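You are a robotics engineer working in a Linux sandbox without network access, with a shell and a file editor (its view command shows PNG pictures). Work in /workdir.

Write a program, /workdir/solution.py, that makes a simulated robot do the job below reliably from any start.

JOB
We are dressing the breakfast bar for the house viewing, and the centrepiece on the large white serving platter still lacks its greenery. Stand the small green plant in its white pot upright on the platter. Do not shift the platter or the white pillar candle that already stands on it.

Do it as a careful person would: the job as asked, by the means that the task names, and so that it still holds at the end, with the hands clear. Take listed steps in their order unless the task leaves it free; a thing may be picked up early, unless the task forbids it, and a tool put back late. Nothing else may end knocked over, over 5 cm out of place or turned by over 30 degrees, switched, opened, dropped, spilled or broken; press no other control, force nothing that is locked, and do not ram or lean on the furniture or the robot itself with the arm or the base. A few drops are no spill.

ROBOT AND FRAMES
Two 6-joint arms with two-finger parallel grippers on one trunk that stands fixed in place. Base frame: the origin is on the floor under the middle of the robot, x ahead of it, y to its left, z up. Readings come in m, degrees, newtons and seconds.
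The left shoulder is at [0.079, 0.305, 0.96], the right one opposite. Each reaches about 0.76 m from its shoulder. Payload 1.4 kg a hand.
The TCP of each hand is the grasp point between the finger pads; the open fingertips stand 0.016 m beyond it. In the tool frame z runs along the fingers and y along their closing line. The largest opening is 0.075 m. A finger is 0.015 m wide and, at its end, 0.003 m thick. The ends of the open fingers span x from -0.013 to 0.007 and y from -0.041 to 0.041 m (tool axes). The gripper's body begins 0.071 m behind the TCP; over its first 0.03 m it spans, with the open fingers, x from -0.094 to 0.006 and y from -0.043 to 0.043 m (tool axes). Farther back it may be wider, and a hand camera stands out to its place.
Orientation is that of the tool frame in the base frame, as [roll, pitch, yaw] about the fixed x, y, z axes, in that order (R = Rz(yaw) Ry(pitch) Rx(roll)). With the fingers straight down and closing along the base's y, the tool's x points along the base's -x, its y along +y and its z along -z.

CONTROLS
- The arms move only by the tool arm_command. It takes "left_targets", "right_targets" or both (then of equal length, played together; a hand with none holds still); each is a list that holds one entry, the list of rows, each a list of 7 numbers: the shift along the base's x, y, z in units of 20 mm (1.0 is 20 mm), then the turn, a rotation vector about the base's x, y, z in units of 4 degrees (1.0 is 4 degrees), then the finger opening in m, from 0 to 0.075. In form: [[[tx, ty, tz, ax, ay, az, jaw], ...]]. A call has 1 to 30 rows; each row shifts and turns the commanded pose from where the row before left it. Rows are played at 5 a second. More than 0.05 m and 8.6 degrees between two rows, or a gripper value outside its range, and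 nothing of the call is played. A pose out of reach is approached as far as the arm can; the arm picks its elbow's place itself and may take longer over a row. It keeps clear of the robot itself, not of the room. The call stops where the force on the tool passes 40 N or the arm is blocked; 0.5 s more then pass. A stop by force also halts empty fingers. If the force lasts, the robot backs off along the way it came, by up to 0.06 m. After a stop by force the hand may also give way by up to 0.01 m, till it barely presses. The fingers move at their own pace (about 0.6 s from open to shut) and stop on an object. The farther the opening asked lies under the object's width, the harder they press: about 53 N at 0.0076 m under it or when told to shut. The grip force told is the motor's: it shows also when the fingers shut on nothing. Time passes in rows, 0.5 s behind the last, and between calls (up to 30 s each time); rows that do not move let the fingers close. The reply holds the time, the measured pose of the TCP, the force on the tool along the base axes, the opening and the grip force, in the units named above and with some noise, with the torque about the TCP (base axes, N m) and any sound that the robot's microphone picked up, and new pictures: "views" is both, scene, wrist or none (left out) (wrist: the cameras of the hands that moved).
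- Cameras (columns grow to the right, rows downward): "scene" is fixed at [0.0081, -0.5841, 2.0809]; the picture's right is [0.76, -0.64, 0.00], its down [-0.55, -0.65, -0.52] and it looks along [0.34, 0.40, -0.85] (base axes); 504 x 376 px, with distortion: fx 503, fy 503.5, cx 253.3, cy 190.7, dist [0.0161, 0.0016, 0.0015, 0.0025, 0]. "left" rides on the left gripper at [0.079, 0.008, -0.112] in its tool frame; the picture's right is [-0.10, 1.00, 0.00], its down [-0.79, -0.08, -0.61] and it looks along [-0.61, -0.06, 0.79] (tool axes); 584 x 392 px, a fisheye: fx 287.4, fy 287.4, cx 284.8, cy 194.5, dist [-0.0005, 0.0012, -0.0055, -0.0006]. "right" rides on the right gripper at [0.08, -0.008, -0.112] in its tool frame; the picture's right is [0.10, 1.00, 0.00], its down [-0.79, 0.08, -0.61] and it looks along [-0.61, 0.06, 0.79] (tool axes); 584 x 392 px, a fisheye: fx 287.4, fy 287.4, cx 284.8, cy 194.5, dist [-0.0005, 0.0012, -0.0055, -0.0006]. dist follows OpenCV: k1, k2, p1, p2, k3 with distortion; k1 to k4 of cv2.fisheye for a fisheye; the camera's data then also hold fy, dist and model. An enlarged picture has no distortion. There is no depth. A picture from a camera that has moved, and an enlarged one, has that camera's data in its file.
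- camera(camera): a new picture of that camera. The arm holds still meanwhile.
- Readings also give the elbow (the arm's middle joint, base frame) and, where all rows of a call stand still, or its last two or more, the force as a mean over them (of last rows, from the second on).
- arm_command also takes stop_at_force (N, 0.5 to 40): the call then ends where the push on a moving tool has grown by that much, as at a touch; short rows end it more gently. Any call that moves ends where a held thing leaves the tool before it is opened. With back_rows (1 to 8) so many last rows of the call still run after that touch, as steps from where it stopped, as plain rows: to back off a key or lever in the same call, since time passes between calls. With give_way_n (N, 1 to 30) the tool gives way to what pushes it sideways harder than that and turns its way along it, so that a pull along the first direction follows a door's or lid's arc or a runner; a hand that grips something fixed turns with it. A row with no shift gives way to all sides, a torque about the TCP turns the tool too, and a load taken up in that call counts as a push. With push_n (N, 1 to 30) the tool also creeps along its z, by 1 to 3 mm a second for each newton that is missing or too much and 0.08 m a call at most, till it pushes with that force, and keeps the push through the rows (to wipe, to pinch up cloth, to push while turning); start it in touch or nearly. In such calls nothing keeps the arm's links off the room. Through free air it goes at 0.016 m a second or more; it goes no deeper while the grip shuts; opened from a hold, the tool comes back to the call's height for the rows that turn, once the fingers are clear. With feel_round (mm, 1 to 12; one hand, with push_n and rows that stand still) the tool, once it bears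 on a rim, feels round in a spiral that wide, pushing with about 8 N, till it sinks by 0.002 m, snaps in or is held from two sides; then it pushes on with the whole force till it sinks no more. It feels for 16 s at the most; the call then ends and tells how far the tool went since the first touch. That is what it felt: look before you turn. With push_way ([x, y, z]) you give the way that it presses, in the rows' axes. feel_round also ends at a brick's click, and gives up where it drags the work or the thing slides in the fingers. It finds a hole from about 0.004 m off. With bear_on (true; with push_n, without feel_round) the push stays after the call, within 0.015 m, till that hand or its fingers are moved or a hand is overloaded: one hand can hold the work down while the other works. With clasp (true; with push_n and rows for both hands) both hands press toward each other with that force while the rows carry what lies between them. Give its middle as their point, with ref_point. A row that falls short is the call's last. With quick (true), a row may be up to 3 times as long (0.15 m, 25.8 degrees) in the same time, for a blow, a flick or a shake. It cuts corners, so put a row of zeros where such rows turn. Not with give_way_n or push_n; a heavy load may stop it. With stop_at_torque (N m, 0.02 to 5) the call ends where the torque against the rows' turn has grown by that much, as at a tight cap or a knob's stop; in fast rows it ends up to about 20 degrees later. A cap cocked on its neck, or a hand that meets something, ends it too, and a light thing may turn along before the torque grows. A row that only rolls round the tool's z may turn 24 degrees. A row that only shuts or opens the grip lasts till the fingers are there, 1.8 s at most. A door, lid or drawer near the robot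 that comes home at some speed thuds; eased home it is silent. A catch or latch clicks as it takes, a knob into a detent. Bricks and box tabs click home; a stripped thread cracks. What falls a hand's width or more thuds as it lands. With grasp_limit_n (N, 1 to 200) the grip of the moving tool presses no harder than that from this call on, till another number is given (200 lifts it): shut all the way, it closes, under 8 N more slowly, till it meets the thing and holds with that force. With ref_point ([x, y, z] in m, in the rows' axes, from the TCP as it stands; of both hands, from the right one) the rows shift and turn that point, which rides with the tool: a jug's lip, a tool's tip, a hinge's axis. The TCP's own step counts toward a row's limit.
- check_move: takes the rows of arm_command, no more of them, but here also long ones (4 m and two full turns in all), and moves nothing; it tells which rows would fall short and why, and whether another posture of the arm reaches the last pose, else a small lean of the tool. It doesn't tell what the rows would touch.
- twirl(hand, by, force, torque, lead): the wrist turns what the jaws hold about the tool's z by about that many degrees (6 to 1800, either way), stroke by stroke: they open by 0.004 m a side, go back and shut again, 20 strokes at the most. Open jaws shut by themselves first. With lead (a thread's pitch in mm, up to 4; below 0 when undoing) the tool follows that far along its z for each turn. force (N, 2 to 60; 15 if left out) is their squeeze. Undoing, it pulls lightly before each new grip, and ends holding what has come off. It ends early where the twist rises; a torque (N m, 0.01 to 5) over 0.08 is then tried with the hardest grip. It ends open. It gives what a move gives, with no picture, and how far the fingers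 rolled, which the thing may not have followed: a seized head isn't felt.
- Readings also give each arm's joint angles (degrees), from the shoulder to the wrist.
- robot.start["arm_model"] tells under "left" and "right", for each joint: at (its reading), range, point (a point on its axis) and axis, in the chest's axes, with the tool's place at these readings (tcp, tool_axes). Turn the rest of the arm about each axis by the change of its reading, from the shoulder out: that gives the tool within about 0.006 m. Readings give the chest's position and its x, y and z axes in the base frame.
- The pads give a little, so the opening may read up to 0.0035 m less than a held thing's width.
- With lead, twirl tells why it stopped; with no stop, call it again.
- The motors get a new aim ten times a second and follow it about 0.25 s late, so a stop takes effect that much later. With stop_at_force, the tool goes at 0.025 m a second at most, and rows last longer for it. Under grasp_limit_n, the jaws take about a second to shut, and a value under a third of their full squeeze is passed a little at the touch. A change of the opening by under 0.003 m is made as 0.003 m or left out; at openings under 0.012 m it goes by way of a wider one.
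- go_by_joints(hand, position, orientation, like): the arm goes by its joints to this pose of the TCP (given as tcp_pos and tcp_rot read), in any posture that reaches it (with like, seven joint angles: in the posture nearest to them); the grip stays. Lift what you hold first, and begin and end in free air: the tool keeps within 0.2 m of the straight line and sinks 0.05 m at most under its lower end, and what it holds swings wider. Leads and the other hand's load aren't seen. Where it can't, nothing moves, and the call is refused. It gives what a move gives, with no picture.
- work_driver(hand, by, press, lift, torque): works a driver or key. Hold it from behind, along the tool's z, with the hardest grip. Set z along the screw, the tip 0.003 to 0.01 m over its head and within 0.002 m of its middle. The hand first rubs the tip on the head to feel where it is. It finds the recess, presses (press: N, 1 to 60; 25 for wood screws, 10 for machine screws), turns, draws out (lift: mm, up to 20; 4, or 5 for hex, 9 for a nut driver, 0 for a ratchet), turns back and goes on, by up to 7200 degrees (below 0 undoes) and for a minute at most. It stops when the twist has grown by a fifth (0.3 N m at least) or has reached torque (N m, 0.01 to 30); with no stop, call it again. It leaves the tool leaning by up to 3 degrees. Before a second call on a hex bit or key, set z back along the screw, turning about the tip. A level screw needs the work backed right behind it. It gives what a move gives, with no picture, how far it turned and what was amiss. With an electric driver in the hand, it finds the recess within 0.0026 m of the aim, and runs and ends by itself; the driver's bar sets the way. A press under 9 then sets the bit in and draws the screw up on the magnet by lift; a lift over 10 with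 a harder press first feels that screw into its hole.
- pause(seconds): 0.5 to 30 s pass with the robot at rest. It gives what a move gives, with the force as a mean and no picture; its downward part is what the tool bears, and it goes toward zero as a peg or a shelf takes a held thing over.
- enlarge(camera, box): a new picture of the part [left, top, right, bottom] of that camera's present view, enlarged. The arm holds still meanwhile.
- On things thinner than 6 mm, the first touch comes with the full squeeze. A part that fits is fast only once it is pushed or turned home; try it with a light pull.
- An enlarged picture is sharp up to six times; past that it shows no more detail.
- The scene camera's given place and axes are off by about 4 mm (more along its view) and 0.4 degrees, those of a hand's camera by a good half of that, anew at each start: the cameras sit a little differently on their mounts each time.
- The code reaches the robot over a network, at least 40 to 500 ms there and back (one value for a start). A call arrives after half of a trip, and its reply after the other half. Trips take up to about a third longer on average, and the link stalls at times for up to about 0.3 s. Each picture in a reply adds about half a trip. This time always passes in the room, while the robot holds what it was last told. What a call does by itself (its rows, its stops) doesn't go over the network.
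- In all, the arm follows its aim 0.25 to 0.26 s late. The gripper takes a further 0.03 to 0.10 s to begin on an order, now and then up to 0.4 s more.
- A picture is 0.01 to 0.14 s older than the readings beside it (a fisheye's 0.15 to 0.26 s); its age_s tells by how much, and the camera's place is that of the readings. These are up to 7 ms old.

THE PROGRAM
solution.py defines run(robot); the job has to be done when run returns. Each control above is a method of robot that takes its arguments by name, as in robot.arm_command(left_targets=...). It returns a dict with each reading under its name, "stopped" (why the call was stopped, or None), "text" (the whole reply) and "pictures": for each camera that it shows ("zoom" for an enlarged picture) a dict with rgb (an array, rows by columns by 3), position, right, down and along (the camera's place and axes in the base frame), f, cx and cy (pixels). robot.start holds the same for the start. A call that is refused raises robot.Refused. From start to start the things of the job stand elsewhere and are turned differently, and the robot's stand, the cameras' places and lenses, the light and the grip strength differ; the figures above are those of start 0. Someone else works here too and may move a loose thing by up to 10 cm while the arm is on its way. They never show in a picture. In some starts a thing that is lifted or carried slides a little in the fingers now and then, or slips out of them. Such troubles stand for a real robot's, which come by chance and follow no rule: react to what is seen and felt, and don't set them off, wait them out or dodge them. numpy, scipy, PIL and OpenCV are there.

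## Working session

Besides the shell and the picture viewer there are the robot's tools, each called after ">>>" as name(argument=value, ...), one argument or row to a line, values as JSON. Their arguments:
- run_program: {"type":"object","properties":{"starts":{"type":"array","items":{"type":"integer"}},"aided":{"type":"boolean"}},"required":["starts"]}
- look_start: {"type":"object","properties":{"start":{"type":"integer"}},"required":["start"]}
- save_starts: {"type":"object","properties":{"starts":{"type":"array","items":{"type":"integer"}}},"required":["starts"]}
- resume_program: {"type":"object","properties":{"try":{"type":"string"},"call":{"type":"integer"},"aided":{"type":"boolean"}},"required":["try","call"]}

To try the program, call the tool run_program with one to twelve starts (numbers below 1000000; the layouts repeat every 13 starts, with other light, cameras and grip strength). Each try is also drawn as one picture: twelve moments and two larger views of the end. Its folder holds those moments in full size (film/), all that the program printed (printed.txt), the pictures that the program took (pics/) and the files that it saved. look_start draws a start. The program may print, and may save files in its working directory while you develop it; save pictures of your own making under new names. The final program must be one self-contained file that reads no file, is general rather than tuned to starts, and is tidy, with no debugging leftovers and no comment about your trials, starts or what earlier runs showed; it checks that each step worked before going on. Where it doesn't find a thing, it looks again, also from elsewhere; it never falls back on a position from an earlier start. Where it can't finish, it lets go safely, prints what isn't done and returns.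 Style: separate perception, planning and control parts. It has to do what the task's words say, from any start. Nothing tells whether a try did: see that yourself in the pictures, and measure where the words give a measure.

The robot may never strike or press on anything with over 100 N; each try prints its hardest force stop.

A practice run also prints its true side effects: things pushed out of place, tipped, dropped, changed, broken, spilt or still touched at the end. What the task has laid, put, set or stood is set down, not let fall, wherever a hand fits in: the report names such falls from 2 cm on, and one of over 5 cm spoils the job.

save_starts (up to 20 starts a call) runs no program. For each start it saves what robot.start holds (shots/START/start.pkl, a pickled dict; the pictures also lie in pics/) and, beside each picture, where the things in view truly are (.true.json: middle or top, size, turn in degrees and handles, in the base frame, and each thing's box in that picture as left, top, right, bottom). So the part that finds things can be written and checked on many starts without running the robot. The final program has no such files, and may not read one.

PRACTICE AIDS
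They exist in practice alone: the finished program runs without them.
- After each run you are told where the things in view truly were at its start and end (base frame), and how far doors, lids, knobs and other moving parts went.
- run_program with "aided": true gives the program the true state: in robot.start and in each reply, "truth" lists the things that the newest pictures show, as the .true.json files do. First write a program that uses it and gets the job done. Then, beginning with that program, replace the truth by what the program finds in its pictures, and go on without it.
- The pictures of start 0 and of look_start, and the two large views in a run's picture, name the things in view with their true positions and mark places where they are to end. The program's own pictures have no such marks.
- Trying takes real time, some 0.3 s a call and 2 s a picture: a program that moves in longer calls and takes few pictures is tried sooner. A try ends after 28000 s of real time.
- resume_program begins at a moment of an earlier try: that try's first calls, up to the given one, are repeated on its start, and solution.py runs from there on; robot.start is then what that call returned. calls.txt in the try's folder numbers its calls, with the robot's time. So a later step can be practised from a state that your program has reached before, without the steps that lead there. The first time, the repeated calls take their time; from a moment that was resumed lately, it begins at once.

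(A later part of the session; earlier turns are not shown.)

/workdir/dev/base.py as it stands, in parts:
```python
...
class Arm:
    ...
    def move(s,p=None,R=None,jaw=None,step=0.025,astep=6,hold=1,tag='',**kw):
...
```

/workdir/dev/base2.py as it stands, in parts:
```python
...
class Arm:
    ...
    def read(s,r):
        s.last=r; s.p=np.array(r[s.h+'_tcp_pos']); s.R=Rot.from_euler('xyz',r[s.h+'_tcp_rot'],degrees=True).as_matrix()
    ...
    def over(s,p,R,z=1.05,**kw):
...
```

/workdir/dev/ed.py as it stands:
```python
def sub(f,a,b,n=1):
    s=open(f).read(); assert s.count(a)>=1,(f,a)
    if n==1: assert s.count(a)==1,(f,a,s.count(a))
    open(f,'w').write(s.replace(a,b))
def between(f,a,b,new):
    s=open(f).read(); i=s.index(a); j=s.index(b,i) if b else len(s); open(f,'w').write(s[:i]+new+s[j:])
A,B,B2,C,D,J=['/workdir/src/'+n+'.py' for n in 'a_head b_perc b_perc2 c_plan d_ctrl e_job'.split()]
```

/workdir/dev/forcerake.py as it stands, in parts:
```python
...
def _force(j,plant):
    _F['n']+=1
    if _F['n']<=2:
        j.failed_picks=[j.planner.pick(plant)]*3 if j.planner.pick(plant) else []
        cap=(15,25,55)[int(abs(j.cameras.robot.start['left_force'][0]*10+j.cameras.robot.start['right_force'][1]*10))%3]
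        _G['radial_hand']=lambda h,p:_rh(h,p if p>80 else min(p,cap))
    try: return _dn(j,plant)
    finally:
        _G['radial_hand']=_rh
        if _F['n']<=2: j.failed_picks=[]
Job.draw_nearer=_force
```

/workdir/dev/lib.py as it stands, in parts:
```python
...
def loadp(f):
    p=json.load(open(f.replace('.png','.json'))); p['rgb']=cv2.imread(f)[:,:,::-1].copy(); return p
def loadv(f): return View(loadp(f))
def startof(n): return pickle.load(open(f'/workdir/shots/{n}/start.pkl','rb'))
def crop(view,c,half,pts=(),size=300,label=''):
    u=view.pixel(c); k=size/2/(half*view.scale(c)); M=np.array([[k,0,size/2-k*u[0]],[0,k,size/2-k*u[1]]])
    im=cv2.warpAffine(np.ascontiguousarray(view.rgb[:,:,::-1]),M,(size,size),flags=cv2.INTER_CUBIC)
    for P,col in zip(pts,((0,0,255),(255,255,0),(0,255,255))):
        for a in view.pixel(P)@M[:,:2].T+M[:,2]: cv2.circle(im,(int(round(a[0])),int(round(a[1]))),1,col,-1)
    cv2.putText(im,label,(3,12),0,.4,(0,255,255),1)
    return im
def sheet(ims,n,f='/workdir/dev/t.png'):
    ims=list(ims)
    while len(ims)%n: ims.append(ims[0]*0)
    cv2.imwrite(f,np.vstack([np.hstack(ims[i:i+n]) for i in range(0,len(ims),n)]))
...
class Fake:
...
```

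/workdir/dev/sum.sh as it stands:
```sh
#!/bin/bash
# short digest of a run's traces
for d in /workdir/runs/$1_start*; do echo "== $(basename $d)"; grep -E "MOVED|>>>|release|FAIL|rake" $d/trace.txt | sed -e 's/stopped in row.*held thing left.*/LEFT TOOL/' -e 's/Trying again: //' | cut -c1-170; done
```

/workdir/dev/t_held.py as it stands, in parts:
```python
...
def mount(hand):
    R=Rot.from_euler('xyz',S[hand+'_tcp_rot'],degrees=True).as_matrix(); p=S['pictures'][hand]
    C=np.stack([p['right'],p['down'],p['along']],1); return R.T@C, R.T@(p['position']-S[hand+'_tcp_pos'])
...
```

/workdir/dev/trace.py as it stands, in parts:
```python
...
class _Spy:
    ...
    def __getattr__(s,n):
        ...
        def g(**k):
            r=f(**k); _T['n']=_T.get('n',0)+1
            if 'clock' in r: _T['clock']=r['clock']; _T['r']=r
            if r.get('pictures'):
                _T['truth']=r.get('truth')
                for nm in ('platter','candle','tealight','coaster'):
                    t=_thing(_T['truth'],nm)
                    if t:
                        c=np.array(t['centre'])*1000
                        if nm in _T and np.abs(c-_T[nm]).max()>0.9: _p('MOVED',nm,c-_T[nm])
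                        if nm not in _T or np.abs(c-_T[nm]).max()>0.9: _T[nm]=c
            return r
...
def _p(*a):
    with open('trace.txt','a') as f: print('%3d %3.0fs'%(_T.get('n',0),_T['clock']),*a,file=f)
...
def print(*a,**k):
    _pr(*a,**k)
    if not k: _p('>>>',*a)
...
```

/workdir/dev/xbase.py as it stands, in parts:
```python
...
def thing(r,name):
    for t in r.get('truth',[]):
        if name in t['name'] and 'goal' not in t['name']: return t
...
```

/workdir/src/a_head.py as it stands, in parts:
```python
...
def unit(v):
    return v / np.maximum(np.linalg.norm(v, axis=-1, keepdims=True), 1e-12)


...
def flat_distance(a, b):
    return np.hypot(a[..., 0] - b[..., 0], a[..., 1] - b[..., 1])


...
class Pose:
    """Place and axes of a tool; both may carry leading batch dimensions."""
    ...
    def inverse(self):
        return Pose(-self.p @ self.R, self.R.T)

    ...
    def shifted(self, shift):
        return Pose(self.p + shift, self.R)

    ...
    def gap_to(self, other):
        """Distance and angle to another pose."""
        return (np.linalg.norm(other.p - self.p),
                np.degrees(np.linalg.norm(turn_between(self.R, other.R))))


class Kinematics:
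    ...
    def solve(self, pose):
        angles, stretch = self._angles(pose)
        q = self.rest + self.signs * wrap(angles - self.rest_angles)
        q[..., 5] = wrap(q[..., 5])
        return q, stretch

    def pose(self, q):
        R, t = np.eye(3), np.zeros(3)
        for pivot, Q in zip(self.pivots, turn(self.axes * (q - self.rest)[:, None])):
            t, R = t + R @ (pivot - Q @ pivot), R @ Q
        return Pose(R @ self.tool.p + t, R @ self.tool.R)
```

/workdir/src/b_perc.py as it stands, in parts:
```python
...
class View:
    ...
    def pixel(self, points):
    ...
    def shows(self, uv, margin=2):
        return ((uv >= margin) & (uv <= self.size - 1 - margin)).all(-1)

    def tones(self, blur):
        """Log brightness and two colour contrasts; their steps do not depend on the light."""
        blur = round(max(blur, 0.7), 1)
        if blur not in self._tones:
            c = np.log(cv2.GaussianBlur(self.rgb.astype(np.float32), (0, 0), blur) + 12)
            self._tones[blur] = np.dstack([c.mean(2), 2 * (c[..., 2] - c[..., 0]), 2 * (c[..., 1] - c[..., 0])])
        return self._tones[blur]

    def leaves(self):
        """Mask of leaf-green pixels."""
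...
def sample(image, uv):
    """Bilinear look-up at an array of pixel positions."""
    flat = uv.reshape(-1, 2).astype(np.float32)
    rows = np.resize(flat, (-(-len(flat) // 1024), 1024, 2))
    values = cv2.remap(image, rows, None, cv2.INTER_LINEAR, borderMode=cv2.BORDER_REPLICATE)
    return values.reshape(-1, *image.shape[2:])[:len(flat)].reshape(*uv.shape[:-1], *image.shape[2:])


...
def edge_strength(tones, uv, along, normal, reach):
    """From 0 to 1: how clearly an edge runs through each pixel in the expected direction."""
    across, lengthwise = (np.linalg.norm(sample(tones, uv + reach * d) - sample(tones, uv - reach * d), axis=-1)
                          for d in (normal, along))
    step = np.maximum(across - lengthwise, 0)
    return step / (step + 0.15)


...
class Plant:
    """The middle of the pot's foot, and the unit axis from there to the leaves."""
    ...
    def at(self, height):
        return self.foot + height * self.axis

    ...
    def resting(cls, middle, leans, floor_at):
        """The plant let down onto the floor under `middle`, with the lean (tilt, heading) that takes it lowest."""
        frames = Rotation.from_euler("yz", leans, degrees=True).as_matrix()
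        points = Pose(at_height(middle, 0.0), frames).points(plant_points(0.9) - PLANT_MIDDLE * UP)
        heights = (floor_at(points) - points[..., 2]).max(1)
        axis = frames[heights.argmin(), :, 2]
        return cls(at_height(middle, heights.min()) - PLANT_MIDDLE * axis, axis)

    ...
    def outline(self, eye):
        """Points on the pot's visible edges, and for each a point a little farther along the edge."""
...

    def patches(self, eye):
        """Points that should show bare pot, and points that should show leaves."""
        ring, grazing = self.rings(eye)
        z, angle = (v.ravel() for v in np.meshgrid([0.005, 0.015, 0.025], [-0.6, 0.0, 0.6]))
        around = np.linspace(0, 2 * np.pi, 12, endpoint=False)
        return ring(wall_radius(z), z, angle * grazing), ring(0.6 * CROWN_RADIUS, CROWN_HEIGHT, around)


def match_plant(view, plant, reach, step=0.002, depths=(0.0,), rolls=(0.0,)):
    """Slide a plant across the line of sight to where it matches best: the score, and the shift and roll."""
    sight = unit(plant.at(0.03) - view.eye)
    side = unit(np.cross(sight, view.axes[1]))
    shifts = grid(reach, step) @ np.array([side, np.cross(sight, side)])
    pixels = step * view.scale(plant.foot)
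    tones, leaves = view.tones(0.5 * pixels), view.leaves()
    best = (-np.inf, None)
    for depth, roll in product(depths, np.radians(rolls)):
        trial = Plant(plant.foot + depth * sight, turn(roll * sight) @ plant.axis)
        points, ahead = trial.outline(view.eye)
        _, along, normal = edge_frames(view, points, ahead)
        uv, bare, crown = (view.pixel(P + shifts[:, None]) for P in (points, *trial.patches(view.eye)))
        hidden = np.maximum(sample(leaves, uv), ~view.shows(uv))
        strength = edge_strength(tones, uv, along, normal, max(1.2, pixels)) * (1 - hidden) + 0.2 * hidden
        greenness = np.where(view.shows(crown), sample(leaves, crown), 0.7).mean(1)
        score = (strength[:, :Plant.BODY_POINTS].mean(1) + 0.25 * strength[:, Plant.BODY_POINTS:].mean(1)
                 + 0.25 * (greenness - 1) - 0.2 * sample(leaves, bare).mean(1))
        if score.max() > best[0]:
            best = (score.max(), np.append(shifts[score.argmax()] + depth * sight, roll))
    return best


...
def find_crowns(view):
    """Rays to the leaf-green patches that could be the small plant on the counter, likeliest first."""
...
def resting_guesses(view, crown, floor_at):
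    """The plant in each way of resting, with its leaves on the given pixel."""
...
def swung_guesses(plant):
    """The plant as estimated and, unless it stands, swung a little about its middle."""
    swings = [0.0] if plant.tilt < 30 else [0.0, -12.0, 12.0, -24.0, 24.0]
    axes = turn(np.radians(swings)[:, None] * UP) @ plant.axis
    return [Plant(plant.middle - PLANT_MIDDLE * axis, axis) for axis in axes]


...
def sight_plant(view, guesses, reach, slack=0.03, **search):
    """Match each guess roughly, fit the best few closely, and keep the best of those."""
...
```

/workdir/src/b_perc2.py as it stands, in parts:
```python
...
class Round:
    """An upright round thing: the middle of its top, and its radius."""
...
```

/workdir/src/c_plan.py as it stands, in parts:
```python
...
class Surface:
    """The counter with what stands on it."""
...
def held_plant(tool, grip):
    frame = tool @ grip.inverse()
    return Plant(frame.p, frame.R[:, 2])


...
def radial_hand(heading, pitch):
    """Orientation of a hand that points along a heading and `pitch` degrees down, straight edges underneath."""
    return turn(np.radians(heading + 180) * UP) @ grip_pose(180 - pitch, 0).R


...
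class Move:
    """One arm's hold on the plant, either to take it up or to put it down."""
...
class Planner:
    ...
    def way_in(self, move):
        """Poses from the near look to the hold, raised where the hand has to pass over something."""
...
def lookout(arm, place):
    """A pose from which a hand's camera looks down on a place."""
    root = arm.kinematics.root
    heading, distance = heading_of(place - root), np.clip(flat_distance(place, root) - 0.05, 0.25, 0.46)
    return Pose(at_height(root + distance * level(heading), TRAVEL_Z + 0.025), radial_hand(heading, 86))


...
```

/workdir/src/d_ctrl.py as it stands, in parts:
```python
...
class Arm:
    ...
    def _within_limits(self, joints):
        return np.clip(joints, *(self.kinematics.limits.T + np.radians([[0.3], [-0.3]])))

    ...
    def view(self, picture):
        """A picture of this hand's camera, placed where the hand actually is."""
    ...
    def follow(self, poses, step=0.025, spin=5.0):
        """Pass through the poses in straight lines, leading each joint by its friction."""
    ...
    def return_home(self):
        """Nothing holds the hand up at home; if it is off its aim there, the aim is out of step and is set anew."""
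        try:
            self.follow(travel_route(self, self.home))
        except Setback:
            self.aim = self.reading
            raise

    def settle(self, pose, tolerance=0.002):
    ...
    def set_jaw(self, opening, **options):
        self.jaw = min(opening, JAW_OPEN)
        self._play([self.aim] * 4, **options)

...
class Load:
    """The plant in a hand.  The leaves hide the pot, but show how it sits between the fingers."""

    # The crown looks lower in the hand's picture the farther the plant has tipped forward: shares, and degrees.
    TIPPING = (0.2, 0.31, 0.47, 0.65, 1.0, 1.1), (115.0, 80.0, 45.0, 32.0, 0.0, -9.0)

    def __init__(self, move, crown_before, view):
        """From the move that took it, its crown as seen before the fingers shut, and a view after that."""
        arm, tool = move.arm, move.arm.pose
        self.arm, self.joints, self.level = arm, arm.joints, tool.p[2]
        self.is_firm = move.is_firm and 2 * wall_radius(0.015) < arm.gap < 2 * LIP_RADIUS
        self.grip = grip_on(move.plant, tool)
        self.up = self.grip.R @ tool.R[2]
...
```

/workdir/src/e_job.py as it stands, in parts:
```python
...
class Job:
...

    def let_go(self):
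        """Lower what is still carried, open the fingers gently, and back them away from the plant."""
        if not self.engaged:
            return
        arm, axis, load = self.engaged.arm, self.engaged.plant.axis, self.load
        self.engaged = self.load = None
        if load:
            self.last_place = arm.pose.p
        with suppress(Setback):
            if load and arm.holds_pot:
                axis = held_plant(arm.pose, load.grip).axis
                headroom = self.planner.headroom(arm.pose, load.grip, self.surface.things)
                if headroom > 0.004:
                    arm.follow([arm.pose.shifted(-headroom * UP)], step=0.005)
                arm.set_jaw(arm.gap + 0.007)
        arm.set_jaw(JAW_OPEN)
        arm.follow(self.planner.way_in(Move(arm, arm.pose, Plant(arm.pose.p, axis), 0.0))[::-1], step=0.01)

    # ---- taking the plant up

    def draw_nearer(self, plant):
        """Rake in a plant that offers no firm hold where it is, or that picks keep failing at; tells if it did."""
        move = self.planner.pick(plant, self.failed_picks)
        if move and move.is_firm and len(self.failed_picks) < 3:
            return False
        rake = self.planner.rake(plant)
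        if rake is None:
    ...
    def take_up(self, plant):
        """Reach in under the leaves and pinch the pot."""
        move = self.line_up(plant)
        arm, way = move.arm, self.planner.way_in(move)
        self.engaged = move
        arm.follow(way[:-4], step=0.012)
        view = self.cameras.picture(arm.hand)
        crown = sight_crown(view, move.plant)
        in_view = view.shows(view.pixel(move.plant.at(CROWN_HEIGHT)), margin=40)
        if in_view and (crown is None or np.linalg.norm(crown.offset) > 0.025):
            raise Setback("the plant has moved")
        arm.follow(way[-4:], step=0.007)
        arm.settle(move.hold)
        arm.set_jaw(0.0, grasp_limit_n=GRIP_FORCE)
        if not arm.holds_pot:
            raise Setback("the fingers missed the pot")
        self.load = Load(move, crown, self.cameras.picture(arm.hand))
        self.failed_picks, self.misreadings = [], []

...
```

```bash
cd /workdir/dev && python3 - <<'E'
from ed import *
between(J,'    def let_go(self):','    # ---- taking the plant up','''    def let_go(self):
        """Lower what is still carried, and back the fingers away from the plant.

        They open wide only when they are out from under the leaves, which they would otherwise push over.
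        """
        if not self.engaged:
            return
        arm, axis, load = self.engaged.arm, self.engaged.plant.axis, self.load
        self.engaged = self.load = None
        if load:
            self.last_place = arm.pose.p
        if load and arm.holds_pot:
            axis = held_plant(arm.pose, load.grip).axis
            headroom = self.planner.headroom(arm.pose, load.grip, self.surface.things)
            if headroom > 0.004:
                with suppress(Setback):
                    arm.follow([arm.pose.shifted(-headroom * UP)], step=0.005)
            arm.set_jaw(arm.gap + 0.007)
        elif arm.jaw < JAW_OPEN:
            arm.set_jaw(JAW_OPEN)
        way = self.planner.way_in(Move(arm, arm.pose, Plant(arm.pose.p, axis), 0.0))[::-1]
        arm.follow(way[:4], step=0.003)
        arm.set_jaw(JAW_OPEN)
        arm.follow(way[4:], step=0.01)

''')
sub(D,'(115.0, 80.0, 45.0, 32.0, 0.0, -9.0)','(115.0, 80.0, 45.0, 32.0, 0.0, -3.0)')
sub(D,'np.radians([[0.3], [-0.3]])','np.radians([[0.8], [-0.8]])')
sub(C,'radial_hand(heading, 86)','radial_hand(heading, 80)')
sub(D,'''        except Setback:
            self.aim = self.reading
            raise
''','''        finally:
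            if self.reading.gap_to(self.aim)[0] > 0.015:
                self.aim, self.sag = self.reading, np.zeros(6)
''')
sub(J,'''        in_view = view.shows(view.pixel(move.plant.at(CROWN_HEIGHT)), margin=40)
        if in_view and (crown is None or np.linalg.norm(crown.offset) > 0.025):
''','''        in_view = view.shows(view.pixel(move.plant.at(CROWN_HEIGHT)), margin=40)
        behind_pot = (view.eye - move.plant.foot) @ move.plant.axis < LIP_TOP
        if in_view and (crown is None or np.linalg.norm(crown.offset) > (0.045 if behind_pot else 0.025)):
''')
s=open('trace.py').read()
s=s.replace("            if 'clock' in r:","            if 'out of reach' in r.get('text',''): _p('SHORT',r['text'][r['text'].find('out of reach')+45:][:110].replace('\\n',' '))\n            if 'clock' in r:")
open('trace.py','w').write(s)
E
sed -i 's/MOVED|>>>/SHORT|MOVED|>>>/' sum.sh
cat > mkbench.py <<'E'
from lib import *
import re
st=startof(0); fake=Fake(0)
def cam(p): return Pose(np.array(p['position']),Rotation.from_matrix(np.array([p['right'],p['down'],p['along']]).T).as_matrix())
cases=[];seen=set()
for d in sorted(glob.glob('../runs/0[2-9]*_start*')):
    if not os.path.exists(d+'/trace.txt') or int(d[8:11])<24: continue
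    calls=[l.split() for l in open(d+'/calls.txt') if l[0].isdigit()]
    nums=[int(c[0]) for c in calls if c[3] in('camera','enlarge')]
    P=sorted(glob.glob(d+'/pics/*.png'),key=lambda p:int(os.path.basename(p).split('_')[0]))[3:]
    if len(P)!=len(nums): print('skip',d,len(P),len(nums)); continue
    pic=dict(zip(nums,P)); pk=None; plat=None; lastpick=None; err={}
    for l in open(d+'/trace.txt'):
        n=int(l.split()[0])
        def camof(n):
            f=pic[n] if 'zoom' not in pic[n][-9:] else pic[max(k for k in pic if k<n and 'zoom' not in pic[k][-9:])]
            return f,f[:-4].split('_')[-1]
        m=re.search(r'sight_platter \S+ \S+ \[ *(\S+) +(\S+) *\]',l)
        if m: plat=[float(m[1])/1e3,float(m[2])/1e3]
        m=re.search(r' pick .*\((\S+) (\S+)\) tilt (\d+)/(\S+)',l)
        if m: pk=[float(v) for v in m.groups()]
        m=re.search(r' learn \[(.*?)\] \[(.*?)\]',l)
        if m: err[camof(n)[1]]=np.r_[np.radians(np.array(m[1].split(),float)),np.array(m[2].split(),float)/1e3]
        m=re.search(r'sight_plant (\S+) (\S+) n(\d+) .*true (\S+) (\S+) z(\S+) yaw \S+ tilt (\d+)',l)
        if not m: continue
        f,c=camof(n); true=[float(v) for v in m.groups()[3:]]
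        key=(d,c,m[3],tuple(np.round(np.array(true)/[6,6,6,10])),tuple(np.round(np.array(json.load(open(f[:-4]+'.json'))['position'])/.03)))
        if key in seen: continue
        seen.add(key)
        cases.append(dict(run=d[8:],n=n,cam=c,full=f,pic=pic[n],kind='search' if m[3]=='32' else 'check',true=true,guess=pk,plat=plat,err=err.get(c,np.zeros(8)).copy()))
pickle.dump(cases,open('bench.pkl','wb'))
import collections; print(collections.Counter((c['kind'],c['cam']=='scene',c['true'][3]>30) for c in cases))
E
python3 mkbench.py
cat > bench.py <<'E'
from lib import *
import multiprocessing as mp
st=startof(0); fake=Fake(0)
def cam(p): return Pose(np.array(p['position']),Rotation.from_matrix(np.array([p['right'],p['down'],p['along']]).T).as_matrix())
def setup(c):
    if c['cam']=='scene': v=loadv(c['pic'])
    else:
        a=Arm(fake,c['cam']); mount=a.reading.inverse()@cam(st['pictures'][c['cam']])
        a.reading=cam(loadp(c['full']))@mount.inverse(); a.joints=a.kinematics.solve(a.reading)[0]; a.error=c['err']; v=a.view(loadp(c['pic']))
    return v,Surface(Round(np.array([*c['plat'],RIM_Z]),PLATTER_RADIUS),None)
def one(c):
    cv2.setNumThreads(1)
    v,S=setup(c); t=np.array([c['true'][0],c['true'][1],955+c['true'][2]])/1e3
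    if c['kind']=='search':
        cr=find_crowns(v)
        if not cr: return None
        cr=min(cr,key=lambda p:np.linalg.norm(p-v.pixel(t)))
        s=sight_plant(v,resting_guesses(v,cr,S.floor),.022); there=True
    else:
        g=c['guess']; pl=Plant.resting(np.array([g[0],g[1],0])/1e3,[(g[2],g[3])],S.floor)
        if g[2]>30: pl=Plant(pl.foot-.005*pl.axis*[1,1,0],pl.axis)
        s=sight_plant(v,swung_guesses(pl),.03,.006,depths=(-.014,0,.014),rolls=(-5.,0,5.))
        there=flat_distance(pl.at(.055),t)<.024 and abs(pl.tilt-c['true'][3])<30
    ok=flat_distance(s.thing.at(.055),t)<.024 and abs(s.thing.tilt-c['true'][3])<22
    return dict(score=s.score,matched=s.matched,sure=s.sure,ok=bool(ok),there=bool(there),foot=s.thing.foot,axis=s.thing.axis)
if __name__=='__main__':
    C=pickle.load(open('bench.pkl','rb')); t0=time.time()
    sel=[i for i,c in enumerate(C) if len(sys.argv)<3 or c['kind']==sys.argv[2]]
    with mp.Pool(2) as p: R=p.map(one,[C[i] for i in sel],4)
    pickle.dump(dict(zip(sel,R)),open(f'bench_{sys.argv[1]}.pkl','wb')); print('%.0f s'%(time.time()-t0))
    for name,f in (('scene',lambda c:c['cam']=='scene'),('wrist search',lambda c:c['cam']!='scene' and c['kind']=='search'),('check',lambda c:c['kind']=='check')):
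        for lying in (0,1):
            G=[(i,r) for i,r in zip(sel,R) if r and f(C[i]) and (C[i]['true'][3]>30)==lying]
            if not G: continue
            good=np.array([(r['score'],r['matched']) for i,r in G if r['ok'] and r['there']])
            print(name,'lying' if lying else 'standing','right %d/%d'%(len(good),sum(r['there'] for i,r in G)),'score',np.percentile(good[:,0],[0,5,25,50]).round(2),'matched',np.percentile(good[:,1],[0,5,25]).round(2))
            print('    wrong:',' '.join('%d:%.2f/%.2f'%(i,r['score'],r['matched']) for i,r in sorted(G,key=lambda g:-g[1]['score']) if not r['ok'])[:330])
E
OMP_NUM_THREADS=1 timeout 570 python3 bench.py base
```

```text
Counter({('check', False, True): 125, ('check', False, False): 88, ('search', True, False): 78, ('search', True, True): 59, ('search', False, True): 47, ('search', False, False): 6})
203 s
scene standing right 75/78 score [0.36 0.5  0.54 0.6 ] matched [0.6  0.85 0.92]
    wrong: 395:0.51/0.75 39:0.48/0.46 227:0.43/0.69
scene lying right 57/59 score [0.28 0.47 0.69 0.8 ] matched [0.61 0.76 0.9 ]
    wrong: 215:0.42/0.54 247:0.39/0.78
wrist search standing right 2/6 score [0.6  0.6  0.61 0.61] matched [0.89 0.89 0.9 ]
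    wrong: 79:0.48/0.81 365:0.47/0.97 78:0.28/0.42 282:0.18/0.33
wrist search lying right 31/47 score [0.36 0.36 0.49 0.57] matched [0.46 0.61 0.84]
    wrong: 184:0.61/0.79 203:0.59/0.82 102:0.55/0.65 98:0.53/0.87 90:0.49/0.74 97:0.46/0.61 201:0.43/0.75 207:0.43/0.80 91:0.40/0.82 57:0.39/0.84 206:0.37/0.60 209:0.36/0.64 186:0.36/0.52 187:0.35/0.46 195:0.35/0.62 204:0.31/0.37
check standing right 80/80 score [0.18 0.3  0.42 0.57] matched [0.39 0.62 0.82]
    wrong: 228:0.30/0.47 396:0.28/0.34 348:0.25/0.33 51:0.13/0.25 354:0.08/0.21 366:0.05/0.03 361:0.02/0.10 24:-0.03/0.46
check lying right 92/100 score [0.11 0.34 0.51 0.71] matched [0.25 0.49 0.81]
    wrong: 313:0.86/0.97 88:0.64/0.49 119:0.55/0.66 55:0.53/0.59 115:0.53/0.54 120:0.51/0.54 111:0.47/0.67 100:0.43/0.54 96:0.36/0.55 202:0.35/0.65 101:0.31/0.81 116:0.31/0.67 103:0.29/0.60 99:0.28/0.19 192:0.28/0.25 208:0.28/0.49 117:0.28/0.41 105:0.26/0.37 185:0.23/0.22 70:0.19/0.30 232:0.17/0.29 356:0.11/0.38 210:0.07/0.23 194:0.07/0.19
```

```bash
cd /workdir/dev && cat > bshow.py <<'E'
from bench import *
C=pickle.load(open('bench.pkl','rb')); R=pickle.load(open(f'bench_{sys.argv[1]}.pkl','rb')); ims=[]
for i in map(int,sys.argv[2:]):
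    c,r=C[i],R[i]; v,S=setup(c); t=np.array([c['true'][0],c['true'][1],955+c['true'][2]])/1e3; p=Plant(r['foot'],r['axis'])
    ims.append(crop(v,t,.09,[p.outline(v.eye)[0]],size=250,label='%d %s %.2f t%d/%d'%(i,c['cam'][0],r['score'],p.tilt,c['true'][3])))
sheet(ims,5)
E
python3 bshow.py base 395 39 227 215 247 79 365 184 203 102 98 90 97 201 207
```

```text
(no output)
```

View /workdir/dev/t.png

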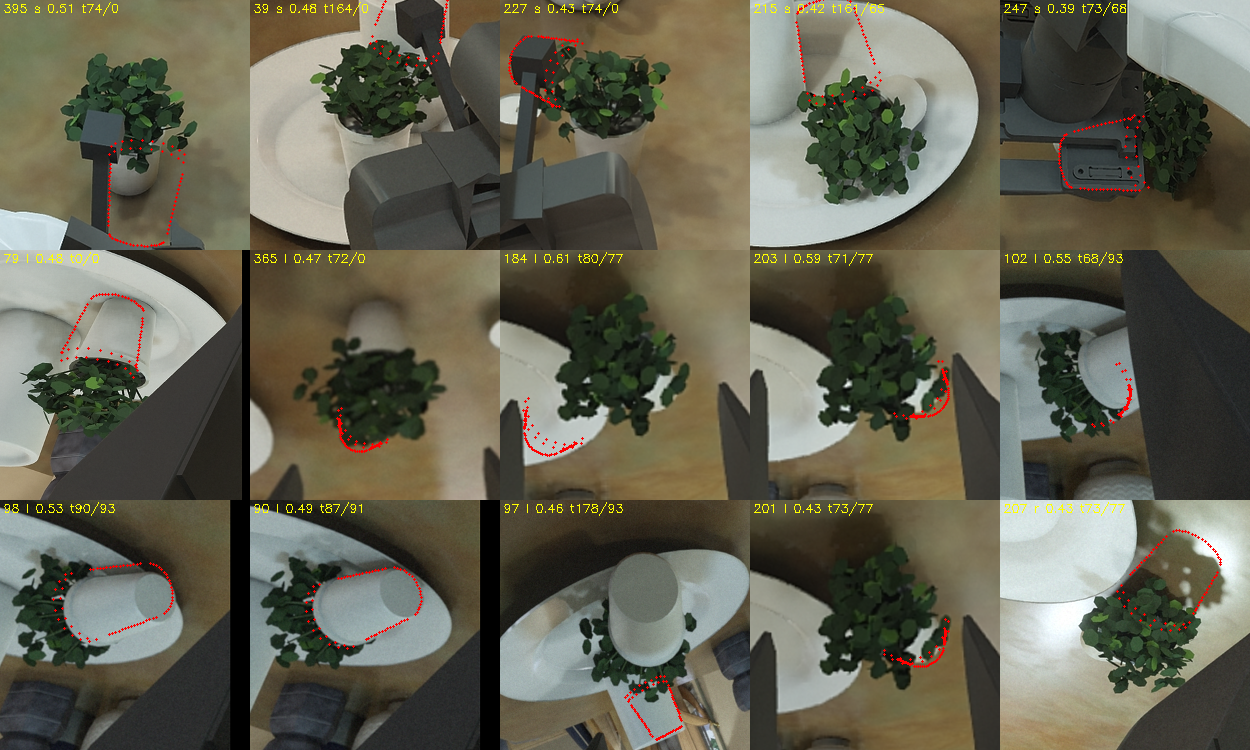

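```bash
cd /workdir/dev && cp ../src/b_perc.py ../bak/b_perc_pre7.py && python3 - <<'E'
from ed import *
sub(B,'''        hidden = np.maximum(sample(leaves, uv), ~view.shows(uv))
        strength = edge_strength(tones, uv, along, normal, max(1.2, pixels)) * (1 - hidden) + 0.2 * hidden
''','''        inside = uv + (gap + 1) * unit(view.pixel(trial.at(0.035)) - view.pixel(points))
        hidden = np.maximum(sample(leaves, inside), ~view.shows(uv) | trial.screens(points, view.eye))
        strength = edge_strength(tones, uv, along, normal, gap) * (1 - hidden) + 0.2 * hidden
''')
sub(B,'''    tones, leaves = view.tones(0.5 * pixels), view.leaves()
''','''    tones, leaves, gap = view.tones(0.5 * pixels), view.leaves(), max(1.2, pixels)
''')
sub(B,'''    def patches(self, eye):''','''    def screens(self, points, eye):
        """For each point: does the dense core of the crown lie between it and the eye?"""
        rays, crown = unit(eye - points), self.at(CROWN_HEIGHT) - points
        return (dot(rays, crown) > 0) & (np.linalg.norm(np.cross(rays, crown), axis=-1) < LIP_RADIUS)

    def patches(self, eye):''')
E
OMP_NUM_THREADS=1 timeout 570 python3 bench.py v1
```

```text
197 s
scene standing right 75/78 score [0.39 0.49 0.54 0.59] matched [0.57 0.86 0.92]
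    wrong: 39:0.51/0.45 395:0.51/0.73 227:0.41/0.69
scene lying right 57/59 score [0.34 0.47 0.66 0.81] matched [0.62 0.71 0.9 ]
    wrong: 215:0.43/0.54 247:0.39/0.78
wrist search standing right 2/6 score [0.58 0.58 0.59 0.61] matched [0.88 0.88 0.88]
    wrong: 79:0.49/0.81 365:0.39/0.93 78:0.29/0.42 282:0.26/0.66
wrist search lying right 31/47 score [0.3  0.35 0.46 0.57] matched [0.47 0.49 0.79]
    wrong: 191:0.63/0.82 184:0.61/0.79 102:0.54/0.65 98:0.53/0.85 90:0.49/0.74 97:0.47/0.61 207:0.43/0.80 91:0.42/0.82 201:0.39/0.46 188:0.39/0.87 186:0.36/0.52 203:0.35/0.47 187:0.34/0.49 209:0.33/0.69 195:0.30/0.60 206:0.29/0.54
check standing right 80/80 score [0.19 0.29 0.43 0.56] matched [0.17 0.68 0.82]
    wrong: 228:0.30/0.47 348:0.26/0.33 396:0.24/0.40 51:0.13/0.25 354:0.11/0.23 366:0.04/0.00 361:0.02/0.11 24:-0.09/0.04
check lying right 90/100 score [0.13 0.34 0.54 0.71] matched [0.08 0.51 0.8 ]
    wrong: 313:0.87/0.97 88:0.64/0.49 119:0.57/0.66 115:0.53/0.54 123:0.53/0.77 120:0.50/0.54 55:0.50/0.59 111:0.47/0.67 96:0.47/0.53 100:0.41/0.54 110:0.41/0.49 117:0.38/0.54 101:0.36/0.81 116:0.32/0.65 202:0.30/0.53 103:0.29/0.35 99:0.28/0.19 192:0.28/0.25 208:0.28/0.49 185:0.23/0.22 70:0.15/0.35 232:0.13/0.34 105:0.12/0.48 356:0.10/0.38
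```

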